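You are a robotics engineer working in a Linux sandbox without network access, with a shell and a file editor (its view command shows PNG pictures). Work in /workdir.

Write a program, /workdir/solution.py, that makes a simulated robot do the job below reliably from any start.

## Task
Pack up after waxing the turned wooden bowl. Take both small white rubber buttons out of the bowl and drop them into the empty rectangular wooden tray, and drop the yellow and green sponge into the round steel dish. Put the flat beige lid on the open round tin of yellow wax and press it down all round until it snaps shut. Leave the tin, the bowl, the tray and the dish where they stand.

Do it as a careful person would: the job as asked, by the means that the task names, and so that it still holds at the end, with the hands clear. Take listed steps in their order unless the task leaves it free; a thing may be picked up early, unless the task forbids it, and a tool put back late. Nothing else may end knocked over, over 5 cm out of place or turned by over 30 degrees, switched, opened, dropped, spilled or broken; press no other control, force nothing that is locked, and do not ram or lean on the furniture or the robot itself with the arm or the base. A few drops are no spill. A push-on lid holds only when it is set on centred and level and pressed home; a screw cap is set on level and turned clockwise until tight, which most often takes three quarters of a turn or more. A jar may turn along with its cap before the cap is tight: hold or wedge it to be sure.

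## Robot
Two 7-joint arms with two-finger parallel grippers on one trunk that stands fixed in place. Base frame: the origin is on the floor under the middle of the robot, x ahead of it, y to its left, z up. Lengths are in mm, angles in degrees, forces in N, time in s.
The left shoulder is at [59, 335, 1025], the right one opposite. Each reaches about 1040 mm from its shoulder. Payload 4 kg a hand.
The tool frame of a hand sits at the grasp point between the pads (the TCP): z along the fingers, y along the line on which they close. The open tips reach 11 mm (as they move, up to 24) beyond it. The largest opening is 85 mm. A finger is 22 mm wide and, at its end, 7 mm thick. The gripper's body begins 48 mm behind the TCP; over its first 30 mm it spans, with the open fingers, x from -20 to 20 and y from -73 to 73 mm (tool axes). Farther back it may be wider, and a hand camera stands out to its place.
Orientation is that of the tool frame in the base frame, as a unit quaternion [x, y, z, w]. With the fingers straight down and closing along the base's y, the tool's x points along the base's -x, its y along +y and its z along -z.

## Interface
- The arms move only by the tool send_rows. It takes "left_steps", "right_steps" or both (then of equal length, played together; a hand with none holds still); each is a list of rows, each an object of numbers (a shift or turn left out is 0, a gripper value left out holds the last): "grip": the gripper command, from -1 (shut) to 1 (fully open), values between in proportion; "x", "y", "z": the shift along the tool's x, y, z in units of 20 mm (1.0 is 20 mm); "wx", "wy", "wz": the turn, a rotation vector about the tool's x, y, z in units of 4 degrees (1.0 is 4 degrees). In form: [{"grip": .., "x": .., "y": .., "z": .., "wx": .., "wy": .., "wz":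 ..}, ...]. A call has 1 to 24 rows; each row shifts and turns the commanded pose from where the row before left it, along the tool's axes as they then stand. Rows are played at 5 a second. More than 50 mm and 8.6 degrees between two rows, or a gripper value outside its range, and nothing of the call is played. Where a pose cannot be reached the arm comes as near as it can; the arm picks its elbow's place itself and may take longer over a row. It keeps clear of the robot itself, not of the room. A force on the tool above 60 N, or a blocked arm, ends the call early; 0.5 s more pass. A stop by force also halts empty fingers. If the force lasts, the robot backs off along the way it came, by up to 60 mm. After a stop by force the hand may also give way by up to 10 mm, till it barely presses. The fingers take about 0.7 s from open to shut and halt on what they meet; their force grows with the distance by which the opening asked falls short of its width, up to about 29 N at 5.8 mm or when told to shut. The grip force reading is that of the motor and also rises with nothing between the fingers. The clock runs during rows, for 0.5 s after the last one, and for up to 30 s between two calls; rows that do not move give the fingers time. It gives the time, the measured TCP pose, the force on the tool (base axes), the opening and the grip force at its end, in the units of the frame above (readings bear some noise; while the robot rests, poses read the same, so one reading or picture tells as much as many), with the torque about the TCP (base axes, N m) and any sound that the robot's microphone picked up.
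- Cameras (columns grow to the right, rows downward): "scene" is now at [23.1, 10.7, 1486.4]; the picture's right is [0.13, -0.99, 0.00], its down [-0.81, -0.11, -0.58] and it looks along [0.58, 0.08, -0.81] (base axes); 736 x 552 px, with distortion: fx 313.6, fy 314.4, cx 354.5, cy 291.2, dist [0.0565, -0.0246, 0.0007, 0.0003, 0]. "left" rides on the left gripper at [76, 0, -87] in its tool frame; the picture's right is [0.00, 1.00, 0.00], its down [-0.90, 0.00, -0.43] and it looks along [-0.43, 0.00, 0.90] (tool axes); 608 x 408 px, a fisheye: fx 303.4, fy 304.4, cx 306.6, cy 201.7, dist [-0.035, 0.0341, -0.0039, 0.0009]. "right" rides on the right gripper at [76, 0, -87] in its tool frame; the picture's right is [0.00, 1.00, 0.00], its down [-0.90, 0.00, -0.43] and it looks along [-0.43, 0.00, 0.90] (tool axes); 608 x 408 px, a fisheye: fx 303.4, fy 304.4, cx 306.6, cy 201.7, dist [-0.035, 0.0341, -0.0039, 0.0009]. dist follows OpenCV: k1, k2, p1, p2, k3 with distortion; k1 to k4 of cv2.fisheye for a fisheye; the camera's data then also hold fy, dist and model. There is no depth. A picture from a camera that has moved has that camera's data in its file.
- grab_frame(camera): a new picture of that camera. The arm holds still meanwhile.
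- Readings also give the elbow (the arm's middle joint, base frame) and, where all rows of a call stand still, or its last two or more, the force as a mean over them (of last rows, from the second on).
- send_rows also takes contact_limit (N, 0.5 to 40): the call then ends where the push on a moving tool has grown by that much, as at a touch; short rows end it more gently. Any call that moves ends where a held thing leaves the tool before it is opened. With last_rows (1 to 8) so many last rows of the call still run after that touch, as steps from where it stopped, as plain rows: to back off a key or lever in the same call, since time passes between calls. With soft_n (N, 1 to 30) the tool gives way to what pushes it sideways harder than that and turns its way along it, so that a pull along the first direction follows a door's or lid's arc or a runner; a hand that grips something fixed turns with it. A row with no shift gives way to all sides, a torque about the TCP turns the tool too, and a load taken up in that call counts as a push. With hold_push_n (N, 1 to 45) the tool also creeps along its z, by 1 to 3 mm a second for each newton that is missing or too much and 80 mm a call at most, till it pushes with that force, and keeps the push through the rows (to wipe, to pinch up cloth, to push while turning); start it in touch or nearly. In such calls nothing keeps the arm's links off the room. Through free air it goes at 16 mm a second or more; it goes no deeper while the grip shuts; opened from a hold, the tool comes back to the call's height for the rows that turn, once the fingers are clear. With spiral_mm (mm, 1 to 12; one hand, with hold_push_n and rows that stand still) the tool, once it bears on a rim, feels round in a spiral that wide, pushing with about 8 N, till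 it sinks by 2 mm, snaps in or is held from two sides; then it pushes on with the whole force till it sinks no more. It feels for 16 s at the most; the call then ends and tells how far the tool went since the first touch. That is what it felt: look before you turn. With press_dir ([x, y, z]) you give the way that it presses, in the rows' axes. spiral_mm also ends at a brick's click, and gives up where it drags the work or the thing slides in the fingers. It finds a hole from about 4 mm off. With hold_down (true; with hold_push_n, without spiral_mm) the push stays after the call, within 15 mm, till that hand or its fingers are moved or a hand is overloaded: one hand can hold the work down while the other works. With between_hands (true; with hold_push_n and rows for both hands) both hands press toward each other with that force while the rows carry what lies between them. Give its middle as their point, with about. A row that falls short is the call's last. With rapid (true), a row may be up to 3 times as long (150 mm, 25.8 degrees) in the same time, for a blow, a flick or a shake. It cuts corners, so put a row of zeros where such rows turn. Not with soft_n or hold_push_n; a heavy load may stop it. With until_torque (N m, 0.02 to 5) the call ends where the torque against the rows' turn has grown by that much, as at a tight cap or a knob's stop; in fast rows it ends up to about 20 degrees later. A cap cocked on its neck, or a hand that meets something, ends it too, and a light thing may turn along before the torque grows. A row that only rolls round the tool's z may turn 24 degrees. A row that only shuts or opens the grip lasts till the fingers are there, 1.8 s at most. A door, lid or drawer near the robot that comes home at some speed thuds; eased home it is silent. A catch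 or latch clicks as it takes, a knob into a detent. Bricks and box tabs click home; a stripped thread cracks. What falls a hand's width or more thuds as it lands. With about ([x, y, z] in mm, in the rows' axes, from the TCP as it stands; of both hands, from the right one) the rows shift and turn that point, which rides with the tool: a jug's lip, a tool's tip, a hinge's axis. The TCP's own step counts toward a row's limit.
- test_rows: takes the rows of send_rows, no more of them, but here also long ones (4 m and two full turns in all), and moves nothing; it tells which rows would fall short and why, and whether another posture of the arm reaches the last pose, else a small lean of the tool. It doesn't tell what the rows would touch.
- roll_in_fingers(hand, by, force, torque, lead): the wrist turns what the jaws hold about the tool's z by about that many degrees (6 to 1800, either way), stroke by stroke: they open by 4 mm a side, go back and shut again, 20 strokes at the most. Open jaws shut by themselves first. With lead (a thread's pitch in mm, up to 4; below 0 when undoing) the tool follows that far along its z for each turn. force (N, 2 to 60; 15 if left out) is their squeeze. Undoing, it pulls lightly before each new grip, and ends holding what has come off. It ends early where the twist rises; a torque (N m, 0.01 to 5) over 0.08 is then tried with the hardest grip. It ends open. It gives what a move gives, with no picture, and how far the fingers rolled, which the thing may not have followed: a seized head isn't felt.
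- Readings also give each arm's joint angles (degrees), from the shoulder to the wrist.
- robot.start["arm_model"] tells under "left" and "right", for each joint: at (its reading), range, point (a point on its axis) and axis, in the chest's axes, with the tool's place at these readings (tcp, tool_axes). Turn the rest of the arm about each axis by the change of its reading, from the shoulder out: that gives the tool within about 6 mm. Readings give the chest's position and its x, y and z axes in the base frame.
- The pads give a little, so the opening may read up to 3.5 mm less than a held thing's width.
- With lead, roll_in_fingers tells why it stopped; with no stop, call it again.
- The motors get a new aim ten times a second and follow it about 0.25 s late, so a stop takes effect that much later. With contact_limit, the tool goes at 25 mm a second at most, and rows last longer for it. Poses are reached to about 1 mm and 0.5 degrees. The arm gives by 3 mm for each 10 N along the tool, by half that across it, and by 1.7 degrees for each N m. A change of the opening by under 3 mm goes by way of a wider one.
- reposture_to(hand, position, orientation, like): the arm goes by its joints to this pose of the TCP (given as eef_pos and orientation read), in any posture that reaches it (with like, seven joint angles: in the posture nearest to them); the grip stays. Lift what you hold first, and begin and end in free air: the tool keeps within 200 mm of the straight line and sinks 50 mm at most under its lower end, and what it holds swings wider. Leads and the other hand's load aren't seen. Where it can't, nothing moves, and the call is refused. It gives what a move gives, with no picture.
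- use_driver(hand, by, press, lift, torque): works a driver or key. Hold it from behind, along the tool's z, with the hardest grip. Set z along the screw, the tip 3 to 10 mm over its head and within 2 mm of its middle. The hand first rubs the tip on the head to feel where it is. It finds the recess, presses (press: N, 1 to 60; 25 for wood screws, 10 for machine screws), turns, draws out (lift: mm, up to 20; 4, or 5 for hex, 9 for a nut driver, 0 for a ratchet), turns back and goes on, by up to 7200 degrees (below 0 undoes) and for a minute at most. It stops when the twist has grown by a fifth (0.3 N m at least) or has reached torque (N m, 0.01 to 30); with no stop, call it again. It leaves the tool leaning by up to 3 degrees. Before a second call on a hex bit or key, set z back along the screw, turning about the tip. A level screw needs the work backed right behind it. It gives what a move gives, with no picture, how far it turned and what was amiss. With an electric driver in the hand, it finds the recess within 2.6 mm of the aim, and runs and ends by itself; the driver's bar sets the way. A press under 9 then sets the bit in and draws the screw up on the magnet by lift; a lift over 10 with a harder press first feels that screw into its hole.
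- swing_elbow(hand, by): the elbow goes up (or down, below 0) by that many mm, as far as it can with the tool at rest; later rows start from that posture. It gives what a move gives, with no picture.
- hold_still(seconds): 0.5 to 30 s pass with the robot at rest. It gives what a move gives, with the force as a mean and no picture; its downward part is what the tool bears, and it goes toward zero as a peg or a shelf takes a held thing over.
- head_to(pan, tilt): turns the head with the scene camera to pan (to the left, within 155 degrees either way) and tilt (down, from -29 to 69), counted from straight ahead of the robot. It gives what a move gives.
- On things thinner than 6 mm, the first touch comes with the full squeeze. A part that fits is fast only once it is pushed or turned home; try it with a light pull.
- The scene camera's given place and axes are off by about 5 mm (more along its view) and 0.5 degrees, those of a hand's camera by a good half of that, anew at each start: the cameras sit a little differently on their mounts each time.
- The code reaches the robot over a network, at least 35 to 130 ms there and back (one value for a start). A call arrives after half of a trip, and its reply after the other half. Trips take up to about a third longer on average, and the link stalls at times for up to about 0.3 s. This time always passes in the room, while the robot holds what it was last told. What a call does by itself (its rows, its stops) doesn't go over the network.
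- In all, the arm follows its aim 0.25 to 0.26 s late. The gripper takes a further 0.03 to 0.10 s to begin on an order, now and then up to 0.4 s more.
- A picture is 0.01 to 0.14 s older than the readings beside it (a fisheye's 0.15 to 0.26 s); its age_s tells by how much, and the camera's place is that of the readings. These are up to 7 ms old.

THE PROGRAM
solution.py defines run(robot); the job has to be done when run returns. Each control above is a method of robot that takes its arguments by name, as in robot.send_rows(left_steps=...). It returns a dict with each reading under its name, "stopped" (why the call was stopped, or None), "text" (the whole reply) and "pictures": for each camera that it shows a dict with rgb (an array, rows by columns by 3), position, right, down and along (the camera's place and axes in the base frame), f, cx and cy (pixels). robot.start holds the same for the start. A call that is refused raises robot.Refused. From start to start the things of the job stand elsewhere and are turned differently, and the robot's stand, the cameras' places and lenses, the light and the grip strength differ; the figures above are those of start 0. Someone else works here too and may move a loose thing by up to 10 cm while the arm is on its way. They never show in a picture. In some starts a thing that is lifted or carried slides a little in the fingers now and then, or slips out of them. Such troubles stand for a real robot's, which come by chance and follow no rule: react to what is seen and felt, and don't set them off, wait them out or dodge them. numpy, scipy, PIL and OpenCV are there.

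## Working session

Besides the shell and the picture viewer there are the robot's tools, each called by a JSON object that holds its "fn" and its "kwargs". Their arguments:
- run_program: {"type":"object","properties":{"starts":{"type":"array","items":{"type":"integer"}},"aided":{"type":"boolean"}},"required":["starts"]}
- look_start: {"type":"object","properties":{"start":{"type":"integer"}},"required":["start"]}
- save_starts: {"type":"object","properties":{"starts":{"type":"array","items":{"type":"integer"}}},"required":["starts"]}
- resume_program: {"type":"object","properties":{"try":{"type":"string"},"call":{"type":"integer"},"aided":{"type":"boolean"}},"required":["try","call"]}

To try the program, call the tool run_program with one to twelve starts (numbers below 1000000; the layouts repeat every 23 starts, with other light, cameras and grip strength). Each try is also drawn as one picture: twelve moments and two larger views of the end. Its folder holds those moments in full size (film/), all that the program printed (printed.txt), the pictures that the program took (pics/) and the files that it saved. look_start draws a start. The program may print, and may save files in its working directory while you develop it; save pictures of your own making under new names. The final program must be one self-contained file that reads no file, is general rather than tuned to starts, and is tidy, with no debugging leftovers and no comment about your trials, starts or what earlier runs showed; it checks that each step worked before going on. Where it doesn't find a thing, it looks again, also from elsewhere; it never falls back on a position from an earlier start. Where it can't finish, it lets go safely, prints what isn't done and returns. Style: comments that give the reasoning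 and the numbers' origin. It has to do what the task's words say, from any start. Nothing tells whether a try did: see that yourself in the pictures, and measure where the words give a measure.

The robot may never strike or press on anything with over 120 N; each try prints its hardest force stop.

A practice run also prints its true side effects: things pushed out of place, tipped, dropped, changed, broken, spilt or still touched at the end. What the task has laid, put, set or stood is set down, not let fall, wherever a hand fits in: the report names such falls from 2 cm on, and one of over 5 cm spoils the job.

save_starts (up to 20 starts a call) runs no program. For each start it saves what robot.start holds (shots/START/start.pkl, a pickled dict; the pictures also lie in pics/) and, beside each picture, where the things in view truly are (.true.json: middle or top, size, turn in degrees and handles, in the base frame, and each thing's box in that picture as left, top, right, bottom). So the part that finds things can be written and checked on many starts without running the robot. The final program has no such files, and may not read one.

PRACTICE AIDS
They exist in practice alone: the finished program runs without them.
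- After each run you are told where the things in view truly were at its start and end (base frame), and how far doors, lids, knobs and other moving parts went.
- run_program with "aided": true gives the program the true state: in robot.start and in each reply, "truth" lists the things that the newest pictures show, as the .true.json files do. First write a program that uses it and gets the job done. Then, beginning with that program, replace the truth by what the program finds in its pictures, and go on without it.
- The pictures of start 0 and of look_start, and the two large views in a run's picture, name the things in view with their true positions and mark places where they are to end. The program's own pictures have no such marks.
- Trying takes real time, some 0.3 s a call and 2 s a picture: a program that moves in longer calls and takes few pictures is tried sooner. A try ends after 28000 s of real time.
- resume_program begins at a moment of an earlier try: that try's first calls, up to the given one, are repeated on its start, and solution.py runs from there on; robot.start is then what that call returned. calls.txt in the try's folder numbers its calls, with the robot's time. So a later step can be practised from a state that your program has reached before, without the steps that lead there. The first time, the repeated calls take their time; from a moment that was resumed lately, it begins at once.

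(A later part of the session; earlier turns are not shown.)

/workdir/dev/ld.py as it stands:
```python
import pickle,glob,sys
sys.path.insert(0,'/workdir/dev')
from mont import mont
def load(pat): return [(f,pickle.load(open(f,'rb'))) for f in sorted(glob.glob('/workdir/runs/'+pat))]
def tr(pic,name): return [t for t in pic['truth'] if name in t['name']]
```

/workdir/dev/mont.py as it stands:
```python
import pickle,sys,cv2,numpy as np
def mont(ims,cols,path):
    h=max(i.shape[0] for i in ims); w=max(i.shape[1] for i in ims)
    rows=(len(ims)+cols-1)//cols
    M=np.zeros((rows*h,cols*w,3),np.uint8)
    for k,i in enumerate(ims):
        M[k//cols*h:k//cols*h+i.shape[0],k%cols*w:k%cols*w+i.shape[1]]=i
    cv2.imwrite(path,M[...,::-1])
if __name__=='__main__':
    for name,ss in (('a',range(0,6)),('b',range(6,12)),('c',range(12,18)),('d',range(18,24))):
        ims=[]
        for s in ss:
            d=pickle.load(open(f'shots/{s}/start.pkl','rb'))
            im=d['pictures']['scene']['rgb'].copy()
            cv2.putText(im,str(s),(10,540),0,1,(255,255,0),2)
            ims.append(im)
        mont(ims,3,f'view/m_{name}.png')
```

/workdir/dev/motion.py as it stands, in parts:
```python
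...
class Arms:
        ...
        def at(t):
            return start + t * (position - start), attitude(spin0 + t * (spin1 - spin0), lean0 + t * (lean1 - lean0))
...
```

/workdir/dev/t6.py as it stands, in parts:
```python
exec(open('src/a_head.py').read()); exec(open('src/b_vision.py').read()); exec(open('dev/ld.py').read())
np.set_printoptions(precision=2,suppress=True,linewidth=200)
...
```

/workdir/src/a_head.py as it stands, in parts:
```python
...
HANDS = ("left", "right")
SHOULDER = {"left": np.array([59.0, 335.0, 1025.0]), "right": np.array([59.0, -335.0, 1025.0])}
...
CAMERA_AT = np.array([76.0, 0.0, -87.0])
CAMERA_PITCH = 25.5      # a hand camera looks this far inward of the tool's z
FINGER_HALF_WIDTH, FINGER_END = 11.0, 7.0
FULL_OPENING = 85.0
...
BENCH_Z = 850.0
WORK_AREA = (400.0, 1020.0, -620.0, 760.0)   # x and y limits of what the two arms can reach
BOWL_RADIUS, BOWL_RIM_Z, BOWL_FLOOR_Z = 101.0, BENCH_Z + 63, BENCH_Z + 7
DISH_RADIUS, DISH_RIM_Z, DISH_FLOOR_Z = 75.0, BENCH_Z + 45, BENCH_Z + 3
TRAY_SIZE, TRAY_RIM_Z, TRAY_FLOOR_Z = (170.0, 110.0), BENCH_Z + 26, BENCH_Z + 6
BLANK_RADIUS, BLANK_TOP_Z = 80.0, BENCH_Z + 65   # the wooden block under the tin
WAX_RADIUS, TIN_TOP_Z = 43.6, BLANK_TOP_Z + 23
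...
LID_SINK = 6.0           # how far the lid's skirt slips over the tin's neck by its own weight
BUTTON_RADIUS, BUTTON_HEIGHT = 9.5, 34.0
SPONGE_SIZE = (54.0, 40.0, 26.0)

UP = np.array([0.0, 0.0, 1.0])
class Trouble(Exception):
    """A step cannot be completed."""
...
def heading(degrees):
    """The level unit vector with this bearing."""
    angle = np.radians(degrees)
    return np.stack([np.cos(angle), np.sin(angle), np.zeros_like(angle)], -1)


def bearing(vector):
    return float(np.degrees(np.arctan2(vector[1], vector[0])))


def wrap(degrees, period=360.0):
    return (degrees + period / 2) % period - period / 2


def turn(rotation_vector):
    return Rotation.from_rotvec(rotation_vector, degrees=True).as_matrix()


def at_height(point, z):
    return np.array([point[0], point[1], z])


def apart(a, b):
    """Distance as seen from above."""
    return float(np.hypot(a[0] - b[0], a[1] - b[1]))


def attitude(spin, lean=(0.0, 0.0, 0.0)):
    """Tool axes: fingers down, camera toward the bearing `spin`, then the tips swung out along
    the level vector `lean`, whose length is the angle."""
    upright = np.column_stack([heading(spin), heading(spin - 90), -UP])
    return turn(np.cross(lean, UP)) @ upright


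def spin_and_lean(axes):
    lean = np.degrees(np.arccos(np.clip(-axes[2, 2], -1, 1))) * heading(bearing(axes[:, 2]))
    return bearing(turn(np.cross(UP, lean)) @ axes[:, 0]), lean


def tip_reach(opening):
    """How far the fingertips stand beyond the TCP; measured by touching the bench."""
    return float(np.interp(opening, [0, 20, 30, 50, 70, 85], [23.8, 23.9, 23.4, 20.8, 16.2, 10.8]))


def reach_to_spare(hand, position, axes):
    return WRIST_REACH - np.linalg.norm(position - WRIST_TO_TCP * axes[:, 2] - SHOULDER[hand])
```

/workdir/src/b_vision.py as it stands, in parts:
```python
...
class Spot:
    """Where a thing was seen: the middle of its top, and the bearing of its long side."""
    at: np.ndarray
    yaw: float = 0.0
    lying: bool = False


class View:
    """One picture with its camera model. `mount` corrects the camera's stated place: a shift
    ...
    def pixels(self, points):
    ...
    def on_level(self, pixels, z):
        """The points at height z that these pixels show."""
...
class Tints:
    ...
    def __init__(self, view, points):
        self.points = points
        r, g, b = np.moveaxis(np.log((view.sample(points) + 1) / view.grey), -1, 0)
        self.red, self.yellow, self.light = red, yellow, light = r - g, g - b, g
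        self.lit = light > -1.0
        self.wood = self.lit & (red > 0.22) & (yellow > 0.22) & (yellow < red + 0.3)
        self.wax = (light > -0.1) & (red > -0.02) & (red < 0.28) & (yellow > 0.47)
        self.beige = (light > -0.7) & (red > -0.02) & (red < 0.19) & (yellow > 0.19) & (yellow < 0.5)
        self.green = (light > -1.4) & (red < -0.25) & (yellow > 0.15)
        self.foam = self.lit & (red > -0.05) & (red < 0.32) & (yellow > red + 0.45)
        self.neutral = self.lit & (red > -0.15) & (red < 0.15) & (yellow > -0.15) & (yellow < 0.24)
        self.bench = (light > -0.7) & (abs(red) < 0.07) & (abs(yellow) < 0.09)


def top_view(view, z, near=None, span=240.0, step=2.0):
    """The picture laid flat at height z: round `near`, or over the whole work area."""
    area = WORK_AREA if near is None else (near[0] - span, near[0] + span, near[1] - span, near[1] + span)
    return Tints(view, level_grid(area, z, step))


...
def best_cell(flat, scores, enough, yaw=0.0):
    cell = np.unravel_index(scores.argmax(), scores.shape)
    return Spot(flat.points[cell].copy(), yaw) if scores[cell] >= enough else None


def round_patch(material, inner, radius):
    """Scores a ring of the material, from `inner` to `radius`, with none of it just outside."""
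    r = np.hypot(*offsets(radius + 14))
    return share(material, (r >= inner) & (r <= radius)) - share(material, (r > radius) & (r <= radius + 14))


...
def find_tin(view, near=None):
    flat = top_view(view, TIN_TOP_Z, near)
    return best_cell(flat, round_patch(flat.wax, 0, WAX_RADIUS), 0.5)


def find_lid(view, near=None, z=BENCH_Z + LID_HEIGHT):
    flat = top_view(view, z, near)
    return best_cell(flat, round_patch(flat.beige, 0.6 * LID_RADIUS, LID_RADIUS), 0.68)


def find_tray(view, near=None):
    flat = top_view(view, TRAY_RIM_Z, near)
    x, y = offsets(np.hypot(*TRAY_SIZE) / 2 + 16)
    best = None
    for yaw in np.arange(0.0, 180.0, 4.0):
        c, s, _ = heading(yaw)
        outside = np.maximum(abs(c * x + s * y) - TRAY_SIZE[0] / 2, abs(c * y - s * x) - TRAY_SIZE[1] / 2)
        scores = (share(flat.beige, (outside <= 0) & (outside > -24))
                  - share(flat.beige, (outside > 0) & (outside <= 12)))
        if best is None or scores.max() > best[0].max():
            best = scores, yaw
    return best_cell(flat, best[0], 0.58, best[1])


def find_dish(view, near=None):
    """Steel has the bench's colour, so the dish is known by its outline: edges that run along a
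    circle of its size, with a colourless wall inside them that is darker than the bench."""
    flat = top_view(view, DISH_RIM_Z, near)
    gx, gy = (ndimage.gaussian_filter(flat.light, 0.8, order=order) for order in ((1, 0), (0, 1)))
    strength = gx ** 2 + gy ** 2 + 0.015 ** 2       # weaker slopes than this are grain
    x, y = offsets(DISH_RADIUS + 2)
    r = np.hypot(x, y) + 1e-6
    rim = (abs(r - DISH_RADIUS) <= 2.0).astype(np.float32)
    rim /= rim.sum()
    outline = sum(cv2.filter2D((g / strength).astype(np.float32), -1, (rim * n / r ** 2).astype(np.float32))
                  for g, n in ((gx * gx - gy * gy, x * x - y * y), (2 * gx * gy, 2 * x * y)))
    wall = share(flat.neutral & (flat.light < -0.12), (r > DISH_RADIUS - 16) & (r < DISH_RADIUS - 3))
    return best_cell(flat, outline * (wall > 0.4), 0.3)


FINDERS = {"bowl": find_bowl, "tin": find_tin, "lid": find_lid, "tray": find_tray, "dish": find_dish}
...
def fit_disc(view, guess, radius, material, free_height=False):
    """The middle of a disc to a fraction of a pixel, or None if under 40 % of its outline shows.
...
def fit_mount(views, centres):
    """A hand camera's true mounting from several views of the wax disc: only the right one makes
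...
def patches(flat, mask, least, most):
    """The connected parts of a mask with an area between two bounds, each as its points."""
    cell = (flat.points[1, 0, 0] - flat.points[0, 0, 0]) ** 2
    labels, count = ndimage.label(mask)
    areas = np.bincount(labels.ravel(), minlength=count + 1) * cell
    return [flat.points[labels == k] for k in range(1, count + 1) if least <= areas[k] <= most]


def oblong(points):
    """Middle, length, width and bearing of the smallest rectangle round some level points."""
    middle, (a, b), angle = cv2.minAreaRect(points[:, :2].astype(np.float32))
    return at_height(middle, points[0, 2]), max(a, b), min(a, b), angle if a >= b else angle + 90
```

```bash
cd /workdir && python3 - <<'EOF'
s=open('src/a_head.py').read()
s=s.replace('''BOWL_RADIUS, BOWL_RIM_Z, BOWL_FLOOR_Z = 101.0, BENCH_Z + 63, BENCH_Z + 7
DISH_RADIUS, DISH_RIM_Z, DISH_FLOOR_Z = 75.0, BENCH_Z + 45, BENCH_Z + 3
TRAY_SIZE, TRAY_RIM_Z, TRAY_FLOOR_Z = (170.0, 110.0), BENCH_Z + 26, BENCH_Z + 6
''','''BOWL_RADIUS, BOWL_RIM_Z = 101.0, BENCH_Z + 63
BOWL_INSIDE = ([45, 60, 70, 77, 85, 93], BENCH_Z + np.array([7, 12, 18, 24, 39, 63]))   # radii, heights
DISH_RADIUS, DISH_RIM_Z = 75.0, BENCH_Z + 45
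DISH_INSIDE = ([45, 57, 67, 71], BENCH_Z + np.array([4, 6, 35, 45]))
TRAY_SIZE, TRAY_WALL, TRAY_RIM_Z, TRAY_FLOOR_Z = (170.0, 110.0), 8.0, BENCH_Z + 26, BENCH_Z + 5
''')
s=s.replace('''BUTTON_RADIUS, BUTTON_HEIGHT = 9.5, 34.0
SPONGE_SIZE = (54.0, 40.0, 26.0)
''','''BUTTON_WIDTH, BUTTON_HEIGHT = 19.0, 34.0
SPONGE_SIZE = (54.0, 40.0, 26.0)
TRAVEL_Z = TIN_TOP_Z + 62   # a TCP this high clears everything in the work area, with its load
''')
open('src/a_head.py','w').write(s)
s=open('src/b_vision.py').read()
s=s.replace('''    """Where a thing was seen: the middle of its top, and the bearing of its long side."""
    at: np.ndarray
    yaw: float = 0.0
    lying: bool = False
''','''    """Where a thing was seen: the middle of its top and the bearing of its long side. The small
    things also get their length, width and height as they lie."""
    at: np.ndarray
    yaw: float = 0.0
    size: tuple = ()
''')
s=s.replace('''        self.wax = (light > -0.1) & (red > -0.02) & (red < 0.28) & (yellow > 0.47)
''','''        # A lamp's sheen makes the wax both brighter and paler.
        self.wax = (light > -0.3) & (red > -0.02) & (red < 0.28) & (yellow > np.where(light > 0.3, 0.29, 0.45))
''')
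s+='''

def find_sponge(view, near, floor_z):
    """The sponge shows green from above, unless it has tumbled and shows its yellow foam."""
    flat = top_view(view, floor_z + SPONGE_SIZE[2], near, 130.0, 1.0)
    for mask in (flat.green, flat.green | flat.foam):
        for points in patches(flat, ndimage.binary_opening(mask, iterations=2), 800, 3400):
            middle, length, width, yaw = oblong(points)
            size = min(((SPONGE_SIZE[a], SPONGE_SIZE[b], SPONGE_SIZE[3 - a - b]) for a, b in ((0, 1), (0, 2), (1, 2))),
                       key=lambda s: np.hypot(s[0] - length, s[1] - width))
            if np.hypot(size[0] - length, size[1] - width) < 12:
                return [Spot(view.on_level(view.pixels(middle), floor_z + size[2])[0], yaw, size)]
    return []


def find_buttons(view, near, floor_z):
    flat = top_view(view, floor_z + BUTTON_WIDTH / 2, near, 130.0, 1.0)
    mask = ndimage.binary_opening(ndimage.binary_fill_holes(ndimage.binary_closing(flat.neutral)), iterations=2)
    found = []
    for points in patches(flat, mask, 200, 900):
        middle, length, width, yaw = oblong(points)
        if width > 30 or length > 45:
            continue
        lying = length > 31 and width < 23
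        size = (BUTTON_HEIGHT, BUTTON_WIDTH, BUTTON_WIDTH) if lying else (BUTTON_WIDTH, BUTTON_WIDTH, BUTTON_HEIGHT)
        middle = view.on_level(view.pixels(middle), floor_z + (0.5 if lying else 0.65) * size[2])[0]
        found.append(Spot(at_height(middle, floor_z + size[2]), yaw, size))
    return found
'''
open('src/b_vision.py','w').write(s)
EOF
cat > dev/t7.py <<'EOF'
exec(open('src/a_head.py').read()); exec(open('src/b_vision.py').read()); exec(open('dev/ld.py').read())
np.set_printoptions(precision=2,suppress=True,linewidth=200)
import time
for run in sorted(glob.glob('runs/009*')):
  for h in HANDS:
    P=load(run[5:]+f'/*{h}_tin.pkl'); V=[];C=[]
    for f,p in P:
        v=View(p); t=np.array(tr(p,'tin of')[0]['centre']); s=find_tin(v,t+[20,10,0])
        c=fit_disc(v,s.at,WAX_RADIUS,'wax') if s else None
        print(f[5:],None if s is None else s.at-t,None if c is None else c-t)
        if c is not None: V.append(v);C.append(c)
    t0=time.time(); m,c,rms=fit_mount(V,C); print('  MOUNT',m,c-t,round(rms,2),round(time.time()-t0,1))
    for f,p in load(run[5:]+f'/*{h}_bowl.pkl'):
        v=View(p,m); sp=np.array(tr(p,'sponge')[0]['centre'])
        print('   sponge',[(s.at-sp,round(s.yaw),s.size) for s in find_sponge(v,sp,857)],'buttons',[(s.at-sp,s.size[2]) for s in find_buttons(v,sp,857)])
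EOF
python3 dev/t7.py
```

```text
dir/runs/009_start1/snap_03_left_tin.pkl [ 2.  0. 11.] [ 2.11 -1.39 11.  ]
dir/runs/009_start1/snap_04_left_tin.pkl [ 2.  2. 11.] [ 2.92  1.18 11.  ]
dir/runs/009_start1/snap_05_left_tin.pkl [ 0.  2. 11.] [ 0.68  2.65 11.  ]
dir/runs/009_start1/snap_06_left_tin.pkl [ 4.  0. 11.] [ 4.74  0.54 11.  ]
dir/runs/009_start1/snap_07_left_tin.pkl [ 4.  2. 11.] [ 3.35  1.41 11.  ]
  MOUNT [  4.42 -21.94  79.08 -10.7   -5.39  52.9 ] [-32.11   2.86  32.21] 3.31 0.4
   sponge [(array([-16.79,  16.41,  41.  ]), 37, (40.0, 26.0, 54.0))] buttons []
   sponge [(array([-3.28, 13.38, 41.  ]), 36, (40.0, 26.0, 54.0))] buttons [(array([35.41, 92.69,  6.  ]), 19.0)]
   sponge [(array([-8.01, 22.63, 41.  ]), 37, (40.0, 26.0, 54.0))] buttons []
dir/runs/009_start1/snap_11_right_tin.pkl [ 2. -2. 11.] [ 2.16 -2.42 11.  ]
dir/runs/009_start1/snap_12_right_tin.pkl [ 0.  0. 11.] [ 1.22  1.   11.  ]
dir/runs/009_start1/snap_13_right_tin.pkl [-2.  0. 11.] [-2.    0.24 11.  ]
dir/runs/009_start1/snap_14_right_tin.pkl [ 2.  2. 11.] [ 3.02  1.83 11.  ]
dir/runs/009_start1/snap_15_right_tin.pkl [ 2.  2. 11.] [ 1.74  1.5  11.  ]
  MOUNT [ 1.03  0.73  2.51 -0.3   0.22 -0.2 ] [-0.52 -0.93 12.11] 0.13 0.2
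   sponge [(array([-0.5 , -0.99, 13.  ]), 90, (54.0, 40.0, 26.0))] buttons [(array([-22.05,  46.84,  21.  ]), 34.0), (array([22.35, 46.84, 21.  ]), 34.0)]
dir/runs/009_start3/snap_03_left_tin.pkl [ 2.  0. 11.] [ 1.29 -0.81 11.  ]
dir/runs/009_start3/snap_04_left_tin.pkl [ 0.  2. 11.] [-0.35  1.35 11.  ]
dir/runs/009_start3/snap_05_left_tin.pkl [-4.  0. 11.] [-2.5   0.79 11.  ]
dir/runs/009_start3/snap_06_left_tin.pkl [ 0.  2. 11.] [ 0.27  0.93 11.  ]
dir/runs/009_start3/snap_07_left_tin.pkl [ 0.  2. 11.] [ 0.53  1.43 11.  ]
  MOUNT [ 0.23 -1.85  1.74 -0.34  0.45  0.06] [-1.   -0.36 11.8 ] 0.14 0.2
   sponge [(array([-0.49, -0.01, 13.  ]), 90, (54.0, 40.0, 26.0))] buttons [(array([-23.  ,  47.41,  21.  ]), 34.0), (array([20.95, 47.18, 21.  ]), 34.0)]
   sponge [(array([-0.5,  0. , 13. ]), 90, (54.0, 40.0, 26.0))] buttons [(array([-23.17,  48.4 ,  21.  ]), 34.0), (array([21.19, 47.93, 21.  ]), 34.0)]
   sponge [(array([-0.99,  0.48, 13.  ]), 90, (54.0, 40.0, 26.0))] buttons [(array([-22.86,  47.21,  21.  ]), 34.0), (array([21.09, 47.21, 21.  ]), 34.0)]
dir/runs/009_start3/snap_11_right_tin.pkl [ 0. -2. 11.] [-0.95 -0.97 11.  ]
dir/runs/009_start3/snap_12_right_tin.pkl [ 2. -2. 11.] [ 2.19 -1.17 11.  ]
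dir/runs/009_start3/snap_13_right_tin.pkl [ 2.  2. 11.] [ 2.33  2.38 11.  ]
dir/runs/009_start3/snap_14_right_tin.pkl [ 4.  0. 11.] [ 3.37 -0.54 11.  ]
dir/runs/009_start3/snap_15_right_tin.pkl [ 2.  0. 11.] [ 2.81 -0.68 11.  ]
  MOUNT [-2.49  1.05 -3.15 -0.19  0.11 -0.13] [ 0.64  0.68 12.06] 0.13 0.2
   sponge [(array([ 0.47,  1.  , 13.  ]), 90, (54.0, 40.0, 26.0))] buttons [(array([-20.82,  48.34,  21.  ]), 34.0), (array([22.72, 48.82, 21.  ]), 34.0)]
dir/runs/009_start8/snap_03_left_tin.pkl [ 0. -2. 11.] [-0.2  -3.04 11.  ]
dir/runs/009_start8/snap_04_left_tin.pkl [ 2. -2. 11.] [ 1.7  -2.11 11.  ]
dir/runs/009_start8/snap_05_left_tin.pkl [ 0.  0. 11.] [ 1.13 -0.14 11.  ]
dir/runs/009_start8/snap_06_left_tin.pkl [ 2. -2. 11.] [ 2.74 -2.67 11.  ]
dir/runs/009_start8/snap_07_left_tin.pkl [ 2. -2. 11.] [ 1.68 -2.38 11.  ]
  MOUNT [ 1.38  1.34  0.54 -0.11 -0.2  -0.41] [-0.02 -1.29 11.96] 0.15 0.1
   sponge [(array([ 0.47, -1.  , 13.  ]), 92, (54.0, 40.0, 26.0))] buttons [(array([-125.37,  -29.75,    6.  ]), 19.0), (array([-22.03,  46.45,  21.  ]), 34.0), (array([21.67, 46.45, 21.  ]), 34.0)]
   sponge [(array([ 0.02, -1.01, 13.  ]), 90, (54.0, 40.0, 26.0))] buttons [(array([-22.7 ,  46.68,  21.  ]), 34.0), (array([21.04, 46.91, 21.  ]), 34.0)]
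   sponge [(array([-0. , -0.5, 13. ]), 90, (54.0, 40.0, 26.0))] buttons [(array([-22.48,  45.58,  21.  ]), 34.0), (array([21.51, 46.05, 21.  ]), 34.0)]
dir/runs/009_start8/snap_11_right_tin.pkl [-2.  6. 11.] [-2.98  4.95 11.  ]
dir/runs/009_start8/snap_12_right_tin.pkl [-6. -2. 11.] [-5.43 -1.31 11.  ]
dir/runs/009_start8/snap_13_right_tin.pkl [ 0. -4. 11.] [ 0.83 -3.78 11.  ]
dir/runs/009_start8/snap_14_right_tin.pkl [-4.  0. 11.] [-4.97 -1.   11.  ]
dir/runs/009_start8/snap_15_right_tin.pkl [-6.  0. 11.] [-5.36 -0.78 11.  ]
  MOUNT [-1.46 -3.32  1.53  0.3   0.3  -0.15] [-1.12  0.58 12.09] 0.12 0.2
   sponge [(array([-1.49,  1.  , 13.  ]), 90, (54.0, 40.0, 26.0))] buttons [(array([-23.12,  48.15,  21.  ]), 34.0), (array([20.9 , 48.62, 21.  ]), 34.0)]
```

```bash
cd /workdir && cat > src/c_motion.py <<'EOF'


# ================================ Moving ================================

def row_between(position, axes, next_position, next_axes):
    """The row that takes a tool from one pose to the next, in units of 20 mm and 4 degrees."""
    shift = axes.T @ (next_position - position) / 20.0
    twist = Rotation.from_matrix(axes.T @ next_axes).as_rotvec(degrees=True) / 4.0
    return dict(zip(("x", "y", "z", "wx", "wy", "wz"), map(float, [*shift, *twist])))


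def look_pose(hand, target, distance, spin=0.0, lean=12.0, aim=8.0):
    """A pose whose camera has the target `aim` degrees above the picture's middle, clear of the
    fingers, or with aim=None straight below it. The hand leans out as far as its reach needs."""
    front = bearing(target - SHOULDER[hand])
    for tilt in np.arange(lean, 66.0, 3.0):
        axes = attitude(front + spin, tilt * heading(front))
        sight = -UP if aim is None else axes @ turn([0, aim - CAMERA_PITCH, 0]) @ UP
        position = target - distance * sight - axes @ CAMERA_AT
        if reach_to_spare(hand, position, axes) > 0:
            break
    return position, axes


class Arms:
    """Straight moves of one hand or both, each starting from the pose last read."""

    def __init__(self, robot):
        self.robot = robot
        self.now = robot.start

    def pose(self, hand):
        return (np.array(self.now[hand + "_eef_pos"], float),
                Rotation.from_quat(self.now[hand + "_orientation"]).as_matrix())

    def force(self, hand):
        return np.array(self.now[hand + "_wrist_force"], float)

    def opening(self, hand):
        return self.now[hand + "_grip_width"]

    def rest(self):
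        """Lets the arms come to rest, so that a picture and the readings agree."""
        self.now = self.robot.hold_still(seconds=0.5)

    def send(self, rows, **options):
        """Plays each hand's rows, 24 to a call. False if something ended them early."""
        for first in range(0, len(next(iter(rows.values()))), 24):
            batch = {hand + "_steps": steps[first:first + 24] for hand, steps in rows.items()}
            self.now = self.robot.send_rows(**batch, **options)
            if self.now["stopped"]:
                return False
        return True

    def grip(self, hand, opening):
        self.send({hand: [{"grip": float(np.clip(2 * opening / FULL_OPENING - 1, -1, 1))}]})

    def path(self, hand, position, axes):
        """The way to a pose as a function of 0 to 1, with its length and its turn. The last joint
        is at zero when the camera faces away from the shoulder, so the hand always turns through
        that side and never runs into the joint's limit."""
        start, start_axes = self.pose(hand)
        (spin0, lean0), (spin1, lean1) = spin_and_lean(start_axes), spin_and_lean(axes)
        wound = self.now[hand + "_joint angles"][6] * (1 if hand == "right" else -1)
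        front0, front1 = bearing(start - SHOULDER[hand]), bearing(position - SHOULDER[hand])
        spin0 = front0 + wound + wrap(spin0 - front0 - wound)
        spin1 = front1 + wrap(spin1 - front1)

        def pose_at(t):
            return start + t * (position - start), attitude(spin0 + t * (spin1 - spin0), lean0 + t * (lean1 - lean0))

        return pose_at, np.linalg.norm(position - start), abs(spin1 - spin0) + np.linalg.norm(lean1 - lean0)

    def move(self, goals, step=40.0, **options):
        """Takes hands to their poses in rows of `step` mm and 8 degrees at most."""
        paths = {hand: self.path(hand, *goal) for hand, goal in goals.items()}
        count = int(np.ceil(max(max(length / step, angle / 8.0, 1) for _, length, angle in paths.values())))
        rows = {}
        for hand, (pose_at, _, _) in paths.items():
            poses = [pose_at(k / count) for k in range(count + 1)]
            rows[hand] = [row_between(*a, *b) for a, b in zip(poses, poses[1:])]
        return self.send(rows, **options)

    def go(self, goals, step=40.0, within=8.0):
        """A move through free air that has to arrive; it is repeated to get within so many mm."""
        for _ in range(3):
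            if not self.move(goals, step):
                raise Trouble(f"a move ended early: {self.now['stopped']}")
            miss = max(np.linalg.norm(self.pose(hand)[0] - goal[0]) for hand, goal in goals.items())
            if miss <= within:
                return
        if miss > 8.0:
            raise Trouble("a pose is out of reach")

    def rise(self, hand, z=TRAVEL_Z, step=20.0):
        position, axes = self.pose(hand)
        if position[2] < z - 10:
            self.go({hand: (at_height(position, z), axes)}, step)

    def travel(self, hand, position, axes, within=8.0):
        """Up, across and down."""
        self.rise(hand)
        if position[2] < TRAVEL_Z - 10:
            self.go({hand: (at_height(position, TRAVEL_Z), axes)})
        self.go({hand: (position, axes)}, within=within)

    def lower(self, hand, position, axes, limit=2.0):
        """Moves slowly toward a pose. True if the hand or its load met something on the way."""
        return not self.move({hand: (position, axes)}, step=4.0, contact_limit=limit)

    def park(self, *hands):
        """Beside the trunk, short of the bench, where the head camera sees past the arms."""
        for hand in hands:
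            self.rise(hand)
        sides = {hand: np.sign(SHOULDER[hand][1]) for hand in hands}
        self.go({hand: (np.array([330.0, 620.0 * side, 1130.0]), attitude(20.0 * side))
                 for hand, side in sides.items()}, within=30.0)
EOF
cat > src/d_plan.py <<'EOF'


# ================================ Choosing poses ================================

def hand_points(opening):
    """Points on the outside of a hand, in tool axes: closely set on the fingers, which thicken
    toward their links, and loosely on the body, the wrist and the camera."""
    points = []
    for back in (0, 6, 12, 18, 26, 34, 44):
        thickness = FINGER_END + 0.6 * max(0, back - 14)
        across = np.linspace(-1, 1, 5) * (FINGER_HALF_WIDTH + 3 * (back > 20))
        points += [(x, side * y, tip_reach(opening) - back)
                   for x in across for y in (opening / 2, opening / 2 + thickness) for side in (-1, 1)]
    points += [(x, y, z) for x in (-20, 20) for y in np.linspace(-73, 73, 7) for z in (-48, -78)]
    points += [(*(45 * heading(angle))[:2], z) for angle in range(0, 360, 30) for z in (-85, -120, -170, -230)]
    points += [CAMERA_AT + (x, y, z) for x in (-20, 20) for y in (-22, 22) for z in (-25, 10)]
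    return np.array(points, float)


# Obstacles are functions that give the distance of points from them. Each reaches down to the
# bench, so a pose that is clear of them can also be reached straight from above.

def column(centre, radius, top):
    return lambda p: np.maximum(np.linalg.norm(p[..., :2] - centre[:2], axis=-1) - radius, p[..., 2] - top)


def outside_of(points, spot, size):
    """How far points lie outside a level rectangle; below zero within it."""
    along, across = (abs((points - spot.at) @ heading(spot.yaw + angle)) for angle in (0, 90))
    return np.maximum(along - size[0] / 2, across - size[1] / 2)


def small_thing(spot):
    if spot.size[0] == spot.size[1]:
        return column(spot.at, spot.size[0] / 2, spot.at[2])
    return lambda p: np.maximum(outside_of(p, spot, spot.size), p[..., 2] - spot.at[2])


def basin(spot, radius, inside):
    def distance(p):
        r = np.linalg.norm(p[..., :2] - spot.at[:2], axis=-1)
        from_wall = np.interp(p[..., 2], inside[1], inside[0], right=np.inf) - r
        return np.maximum(r - radius, np.minimum(p[..., 2] - np.interp(r, *inside), from_wall))
    return distance


def tray_walls(spot):
    def distance(p):
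        outside = outside_of(p, spot, TRAY_SIZE)
        hollow = np.minimum(-outside - TRAY_WALL, p[..., 2] - TRAY_FLOOR_Z)
        return np.maximum.reduce([outside, hollow, p[..., 2] - TRAY_RIM_Z])
    return distance


def clearance(obstacles, positions, axes, opening):
    """The least distance from a hand to the obstacles, for one pose or for a stack of them."""
    points = positions[..., None, :] + hand_points(opening) @ np.swapaxes(axes, -1, -2)
    return np.min([obstacle(points).min(-1) for obstacle in obstacles], axis=0)


def attitudes(hand, point):
    """A stack of ways to hold the hand over a point, and what speaks against each. A lean about
    the closing line leaves the pads upright and costs little; a lean along it costs more."""
    front = bearing(point - SHOULDER[hand])
    choices = [(spin, pitch, roll) for spin in range(-100, 101, 5) for pitch in range(-40, 51, 5)
               for roll in (-24, -16, -8, 0, 8, 16, 24)]
    spin, pitch, roll = np.array(choices, float).T
    upright = np.stack([heading(front + spin), heading(front + spin - 90), -UP + 0 * heading(spin)], -1)
    axes = upright @ Rotation.from_euler("XY", np.column_stack([roll, pitch]), degrees=True).as_matrix()
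    return axes, 0.005 * abs(spin) + 0.03 * abs(pitch) + 0.12 * abs(roll)


def plan_grasp(hand, thing, obstacles):
    """The grasp from above that leaves the most room round the fingers, up to 6 mm, and is
    otherwise the most upright and the deepest. Gives position, axes and opening."""
    all_axes, all_costs = attitudes(hand, thing.at)
    closing = np.degrees(np.arctan2(all_axes[:, 1, 1], all_axes[:, 0, 1]))
    length, width, height = thing.size
    sides = [(width, 0 * closing)] if length == width else [
        (width, abs(wrap(closing - thing.yaw - 90, 180))), (length, abs(wrap(closing - thing.yaw, 180)))]
    best = (-np.inf,)
    for span, askew in sides:
        for raised in (4.0, 8.0, 12.0):
            if raised > height - 11:
                continue
            # The pads meet the thing 8 mm behind their tips; their lowest corner stays `raised`
            # over the thing's foot.
            positions = thing.at - (tip_reach(span) - 8) * all_axes[:, :, 2]
            tips = hand_points(span)[:20]
            positions[:, 2] = thing.at[2] - height + raised - (all_axes[:, 2] @ tips.T).min(1)
            usable = (askew <= 12) & (reach_to_spare(hand, positions, all_axes) > 3)
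            if not usable.any():
                continue
            positions, axes = positions[usable], all_axes[usable]
            costs = all_costs[usable] + 0.1 * askew[usable] + 0.15 * raised
            shut = clearance(obstacles, positions, axes, span)
            for gap in (4.0, 6.0, 9.0):
                room = np.minimum(shut, clearance(obstacles + [small_thing(thing)], positions, axes, span + 2 * gap))
                scores = np.minimum(room, 6.0) - costs + 0.1 * gap
                k = scores.argmax()
                if scores[k] > best[0]:
                    best = scores[k], room[k], positions[k], axes[k], span + 2 * gap
    if len(best) == 1:
        raise Trouble("it lies out of reach")
    return best


def plan_release(hand, foot, held_foot, held_up, opening, obstacles):
    """The pose that stands a held thing on the point `foot`, tilted as little as reach and room
    allow. held_foot and held_up are its foot and its upright in tool axes."""
    axes, costs = attitudes(hand, foot)
    positions = foot - axes @ held_foot
    usable = reach_to_spare(hand, positions, axes) > 3
    if not usable.any():
        raise Trouble("its place is out of reach")
    positions, axes, costs = positions[usable], axes[usable], costs[usable]
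    tilt = np.degrees(np.arccos(np.clip(axes[:, 2] @ held_up, -1, 1)))
    k = (np.minimum(clearance(obstacles, positions + 4 * UP, axes, opening), 6.0) - 0.3 * tilt - 0.2 * costs).argmax()
    return positions[k], axes[k]
EOF
sed -i 's/    return WRIST_REACH - np.linalg.norm(position - WRIST_TO_TCP \* axes\[:, 2\] - SHOULDER\[hand\])/    return WRIST_REACH - np.linalg.norm(position - WRIST_TO_TCP * axes[..., 2] - SHOULDER[hand], axis=-1)/' src/a_head.py
cat > dev/t8.py <<'EOF'
for f in 'a_head b_vision c_motion d_plan'.split(): exec(open(f'src/{f}.py').read())
np.set_printoptions(precision=1,suppress=True,linewidth=200)
import time
def d(r,t0):
    s,l=spin_and_lean(r[3]); return f'score {r[0]:.1f} room {r[1]:.1f} spin {s:.0f} lean {np.linalg.norm(l):.0f}@{bearing(l):.0f} roll {np.degrees(np.arcsin(r[3][2,1])):.0f} open {r[4]} z {r[2][2]:.0f} t {time.time()-t0:.1f}'
for bx,by in ((700,150),(750,100),(800,50),(800,150)):
    b=np.array([bx,by,0.]); B=(19.,19.,34.)
    near,far=Spot(b+[-22,30,891],0,B),Spot(b+[22,30,891],0,B); sp=Spot(b+[0,-18,883],90,SPONGE_SIZE)
    ob=[basin(Spot(b),BOWL_RADIUS,BOWL_INSIDE),column(b+[-120,-250,0],80,915),column(b+[-100,-230,0],47,940)]
    print(bx,by)
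    t0=time.time();print('  near',d(plan_grasp('left',near,ob+[small_thing(far),small_thing(sp)]),t0))
    t0=time.time();print('  far1',d(plan_grasp('left',far,ob+[small_thing(near),small_thing(sp)]),t0))
    t0=time.time();print('  far2',d(plan_grasp('left',far,ob+[small_thing(sp)]),t0))
    t0=time.time();print('  spon',d(plan_grasp('right',sp,ob),t0))
EOF
python3 dev/t8.py
```

```text
700 150
  near score 5.3 room 5.9 spin -49 lean 5@-49 roll 0 open 37.0 z 890 t 3.6
  far1 score 5.0 room 5.6 spin 47 lean 0@0 roll 0 open 37.0 z 889 t 3.0
  far2 score 5.3 room 5.9 spin 52 lean 0@0 roll 0 open 37.0 z 889 t 3.0
  spon score 4.2 room 5.5 spin 1 lean 25@1 roll 0 open 72.0 z 888 t 0.4
750 100
  near score 5.1 room 5.7 spin -47 lean 5@-47 roll 0 open 37.0 z 890 t 3.1
  far1 score 3.2 room 4.9 spin 44 lean 9@-14 roll 8 open 37.0 z 892 t 1.9
  far2 score 4.3 room 6.3 spin 49 lean 9@-9 roll 8 open 37.0 z 892 t 1.6
  spon score 4.2 room 5.5 spin 1 lean 25@1 roll 0 open 72.0 z 888 t 0.3
800 50
  near score 4.4 room 5.7 spin -70 lean 25@-70 roll 0 open 37.0 z 891 t 1.8
  far1 score 1.4 room 4.9 spin 44 lean 22@-4 roll 16 open 37.0 z 898 t 1.4
  far2 score 2.5 room 5.5 spin -86 lean 22@-38 roll -16 open 37.0 z 894 t 1.2
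  spon score 3.9 room 6.3 spin 1 lean 30@1 roll 0 open 72.0 z 892 t 0.3
800 150
  near score 4.8 room 5.6 spin -47 lean 10@-47 roll 0 open 37.0 z 890 t 2.3
  far1 score 2.5 room 5.9 spin 45 lean 19@-14 roll 16 open 37.0 z 898 t 1.6
  far2 score 3.2 room 6.0 spin 50 lean 21@28 roll 8 open 37.0 z 897 t 1.6
  spon score 2.5 room 6.1 spin 11 lean 46@-1 roll 8 open 72.0 z 891 t 0.2
```

```bash
cd /workdir && python3 - <<'EOF'
s=open('src/d_plan.py').read()
s=s.replace("for spin in range(-100, 101, 5)","for spin in range(-100, 101, 10)")
s=s.replace("""    return best

""","""    return best[0], *best[2:]

""").replace("Gives position, axes and opening.","Gives score, position, axes and opening.")
open('src/d_plan.py','w').write(s)
s=open('src/b_vision.py').read()
s=s.replace('''def find_lid(view''','''def find_blank(view, near):
    flat = top_view(view, BLANK_TOP_Z, near, 150.0)
    return best_cell(flat, round_patch(flat.wood | flat.wax, 0.7 * BLANK_RADIUS, BLANK_RADIUS), 0.55)


def find_lid(view''')
s=s.replace("flat.wax, 0, WAX_RADIUS), 0.5)","flat.wax, 0, WAX_RADIUS), 0.65)")
s=s.replace("best[0], 0.58, best[1]","best[0], 0.52, best[1]")
s=s.replace("outline * (wall > 0.4), 0.3)","outline * (wall > 0.4), 0.5)")
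open('src/b_vision.py','w').write(s)
EOF
cat > src/e_bench.py <<'EOF'


# ================================ Keeping track of the bench ================================

class Bench:
    """Where the large things were last seen, and the ways of looking for them."""

    def __init__(self, arms):
        self.arms = arms
        self.things = {}
        self.mounts = {}
        self.greys = {}

    def look(self, camera):
        self.arms.rest()
        picture = self.arms.robot.grab_frame(camera=camera)["pictures"][camera]
        view = View(picture, self.mounts.get(camera, np.zeros(6)), self.greys.get(camera))
        self.greys[camera] = view.grey
        return view

    def look_at(self, hand, target, distance, **manner):
        self.arms.travel(hand, *look_pose(hand, target, distance, **manner))
        return self.look(hand)

    def survey(self, names):
        """Looks over the bench with the head, turning it until all these things are seen."""
        missing = list(names)
        for pan, tilt in ((4, 45), (28, 48), (-22, 48), (0, 33), (0, 58)):
            self.arms.robot.head_to(pan=pan, tilt=tilt)
            view = self.look("scene")
            seen = {name: FINDERS[name](view) for name in missing}
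            self.things.update({name: spot for name, spot in seen.items() if spot})
            missing = [name for name in missing if not seen[name]]
            if not missing:
                break

    def locate(self, name, hand, distance=250.0, aim=8.0):
        """Measures a thing from right above. If it is not where it was, the hand looks from higher
        up and then the head looks. Gives the view that showed it."""
        for attempt in range(3):
            if name in self.things:
                for extra in (0.0, 0.0, 140.0, 0.0):
                    expected = self.things[name].at
                    view = self.look_at(hand, expected, distance + extra, aim=aim, spin=25.0 * attempt)
                    spot = FINDERS[name](view, expected)
                    if spot:
                        self.things[name] = spot
                        if not extra and apart(spot.at, expected) < 35:
                            return view
            self.arms.rise(hand, TRAVEL_Z + 150, 40.0)
            self.survey([name])
        raise Trouble(f"the {name} is not to be seen")

    def calibrate(self, hand):
        """Finds a hand camera's true mounting from five views of the wax, and the tin with it.
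        Turns show the sideways error, the slanted and the far view the error in depth."""
        for _ in range(3):
            view = self.locate("tin", hand, 260.0)
            views, centres = [], []
            for manner in (None, (200.0, -80.0, 12.0), (190.0, 0.0, 52.0), (180.0, 0.0, 12.0), (200.0, 80.0, 12.0)):
                if manner:
                    view = self.look_at(hand, self.things["tin"].at, manner[0], spin=manner[1], lean=manner[2])
                spot = find_tin(view, self.things["tin"].at)
                centre = spot and fit_disc(view, spot.at, WAX_RADIUS, "wax")
                if centre is None:
                    break
                views.append(view)
                centres.append(centre)
            else:
                mount, centre, disagreement = fit_mount(views, centres)
                if disagreement < 0.4:      # more than that, and the tin has moved between the views
                    self.mounts[hand], self.things["tin"] = mount, Spot(centre)
                    blank = find_blank(views[0], centre)
                    self.things["blank"] = blank or Spot(centre)
                    return
        raise Trouble("the tin cannot be measured")

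    def obstacles(self):
        shapes = {"bowl": lambda spot: basin(spot, BOWL_RADIUS, BOWL_INSIDE),
                  "dish": lambda spot: basin(spot, DISH_RADIUS, DISH_INSIDE),
                  "tray": tray_walls,
                  "blank": lambda spot: column(spot.at, BLANK_RADIUS, BLANK_TOP_Z),
                  "tin": lambda spot: column(spot.at, LID_RADIUS, TIN_TOP_Z)}
        return [shape(self.things[name]) for name, shape in shapes.items() if name in self.things]

    def holds(self, name, point):
        """Whether a point lies within the bowl, the dish or the tray."""
        spot = self.things[name]
        if name == "tray":
            return outside_of(point, spot, TRAY_SIZE) < -TRAY_WALL / 2
        return apart(point, spot.at) < {"bowl": BOWL_RADIUS, "dish": DISH_RADIUS}[name] - 8
EOF
cat > src/f_small.py <<'EOF'


# ================================ The buttons and the sponge ================================

FLOORS = {"bowl": BOWL_INSIDE[1][0], "dish": DISH_INSIDE[1][0], "tray": TRAY_FLOOR_Z}
SMALL_FINDERS = {"button": find_buttons, "sponge": find_sponge}


def contents(bench, view, kind, container):
    found = SMALL_FINDERS[kind](view, bench.things[container].at, FLOORS[container])
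    return [thing for thing in found if bench.holds(container, thing.at)]


def look_into(bench, hand, container):
    """Looks straight down into a container: gives its buttons and its sponge."""
    bench.arms.grip(hand, FULL_OPENING)
    bench.locate(container, hand)
    view = bench.look_at(hand, at_height(bench.things[container].at, FLOORS[container] + 25), 190.0, aim=None)
    bench.things[container] = FINDERS[container](view, bench.things[container].at) or bench.things[container]
    return {kind: contents(bench, view, kind, container) for kind in SMALL_FINDERS}


def pick_up(bench, hand, choices, neighbours):
    """Takes the easiest of these things. Gives its width between the pads, and its foot and its
    upright in tool axes."""
    arms = bench.arms
    plans = [(*plan_grasp(hand, thing, bench.obstacles() + [small_thing(other) for other in neighbours
                                                            if other is not thing]), thing) for thing in choices]
    _, position, axes, opening, thing = max(plans, key=lambda plan: plan[0])
    log("plan", _, position, spin_and_lean(axes), opening, thing)
    arms.grip(hand, opening)
    arms.travel(hand, position + (thing.size[2] + 4) * UP, axes, within=1.2)
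    arms.lower(hand, position, axes)
    log("at", arms.pose(hand)[0] - position, arms.force(hand))
    if arms.pose(hand)[0][2] > position[2] + thing.size[2] / 2:
        raise Trouble("the fingers met something on the way down")
    arms.grip(hand, 0.0)
    log("gripped", arms.opening(hand), arms.force(hand))
    if arms.opening(hand) < 4:
        raise Trouble("the fingers closed on nothing")
    position, axes = arms.pose(hand)
    arms.rise(hand)
    log("lifted", arms.opening(hand), arms.force(hand))
    if arms.opening(hand) < 4:
        raise Trouble("it slipped out")
    return opening, axes.T @ (thing.at - thing.size[2] * UP - position), axes.T @ UP


def set_down(bench, hand, kind, container, opening, held_foot, held_up):
    arms = bench.arms
    view = bench.locate(container, hand, aim=14.0)
    spot = bench.things[container]
    foot = at_height(spot.at, FLOORS[container])
    if container == "tray":
        there = contents(bench, view, kind, container)
        foot = max((foot + along * heading(spot.yaw) for along in (-30.0, 30.0)),
                   key=lambda point: min([apart(point, other.at) for other in there], default=0.0))
    position, axes = plan_release(hand, foot, held_foot, held_up, opening, bench.obstacles())
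    arms.travel(hand, position + 30 * UP, axes, within=2.0)
    touched = arms.lower(hand, position - 6 * UP, axes)
    log("set", touched, arms.pose(hand)[0] - position, spin_and_lean(axes), arms.opening(hand), arms.now["stopped"])
    arms.grip(hand, opening)
    arms.rise(hand)


def put_away(bench, hand, kind, count, container):
    """Moves things of one kind until the hand camera sees all of them in their container."""
    for _ in range(count + 4):
        try:
            seen = look_into(bench, hand, "bowl")
            if seen[kind]:
                held = pick_up(bench, hand, seen[kind], seen["button"] + seen["sponge"])
                set_down(bench, hand, kind, container, *held)
            there = look_into(bench, hand, container)[kind]
            log("there", there)
            if len(there) >= count:
                return
        except Trouble as trouble:
            print(f"Trying again with the {kind}: {trouble}.")
            bench.arms.rise(hand)
    raise Trouble(f"not every {kind} is in the {container}")
EOF
cat > src/z_run.py <<'EOF'


def run(robot):
    arms = Arms(robot)
    bench = Bench(arms)
    arms.park(*HANDS)
    bench.survey(FINDERS)
    bench.calibrate("left")
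    put_away(bench, "left", "button", 2, "tray")
    arms.park("left")
    bench.calibrate("right")
    put_away(bench, "right", "sponge", 1, "dish")
    arms.park("right")
EOF
cat > dev/spy.py <<'EOF'


# ---- dev only ----
import pickle as _pk
np.set_printoptions(precision=1, suppress=True, linewidth=220)
_S = {"clock": 0.0}
def log(*a): print(f"[{_S['clock']:.0f}]", *[round(x, 2) if isinstance(x, float) else x for x in a])
class _Spy:
    def __init__(s, r):
        s.r = r; s.start = r.start; s.Refused = r.Refused; s.T = {}; s.n = 0; s.last = r.start; s.calls = 0; s.see(r.start)
    def see(s, rep):
        if rep.get("clock") is not None: _S["clock"] = rep["clock"]; s.last = rep
        if rep.get("stopped") and "as asked" not in rep["stopped"] and "contact" not in rep["stopped"]: log("STOP", s.calls, rep["stopped"][:200])
        for l in rep["text"].split("\n"):
            if l.startswith("heard"): log("HEARD", s.calls, l)
        _S["truth"] = rep.get("truth") or []
        for t in _S["truth"]:
            k = t["name"]
            if k in ("tin of beeswax polish", "wax tin lid", "button tray", "waxing sponge", "steel parts dish", "turned cherry bowl", "cherry bowl blank"):
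                c = np.array(t["centre"])
                if k in s.T and np.linalg.norm(s.T[k][0] - c) > 4 and max(s.T[k][0][2], c[2]) - min(s.T[k][0][2], c[2]) < 2.5:
                    log("MOVED", k, s.T[k][0], "->", c, "since", s.T[k][1], "hands", [int(np.linalg.norm(np.array(s.last[h + "_eef_pos"]) - s.T[k][0])) for h in HANDS])
                if rep.get("pictures"): s.T[k] = (c, _S["clock"])
    def __getattr__(s, name):
        def call(**kw):
            rep = getattr(s.r, name)(**kw); s.calls += 1; _S["calls"] = s.calls
            if name != "grab_frame": rep = dict(rep); rep["truth"] = None
            s.see(rep)
            if name == "grab_frame" and rep.get("truth"):
                cam = kw["camera"]; pic = dict(rep["pictures"][cam]); pic["truth"] = rep["truth"]; pic["cam"] = cam
                pic["now"] = {k: v for k, v in s.last.items() if k not in ("pictures", "truth")}
                _pk.dump(pic, open(f"snap_{s.calls:03d}_{cam}.pkl", "wb"))
            return rep
        return call
_run = run
def run(robot): _run(_Spy(robot))
EOF
cat > mk.sh <<'EOF'
#!/bin/sh
cd /workdir && cat src/*.py dev/spy.py > solution.py && python3 -c "import ast;ast.parse(open('solution.py').read())" && wc -l solution.py
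EOF
chmod +x mk.sh && ./mk.sh && python3 dev/t8.py 2>&1 | tail -3
```

```text
824 solution.py
        ~~~~~~~~~~~~~^^^^^^
  File "<string>", line 85, in spin_and_lean
TypeError: 'float' object is not subscriptable
```

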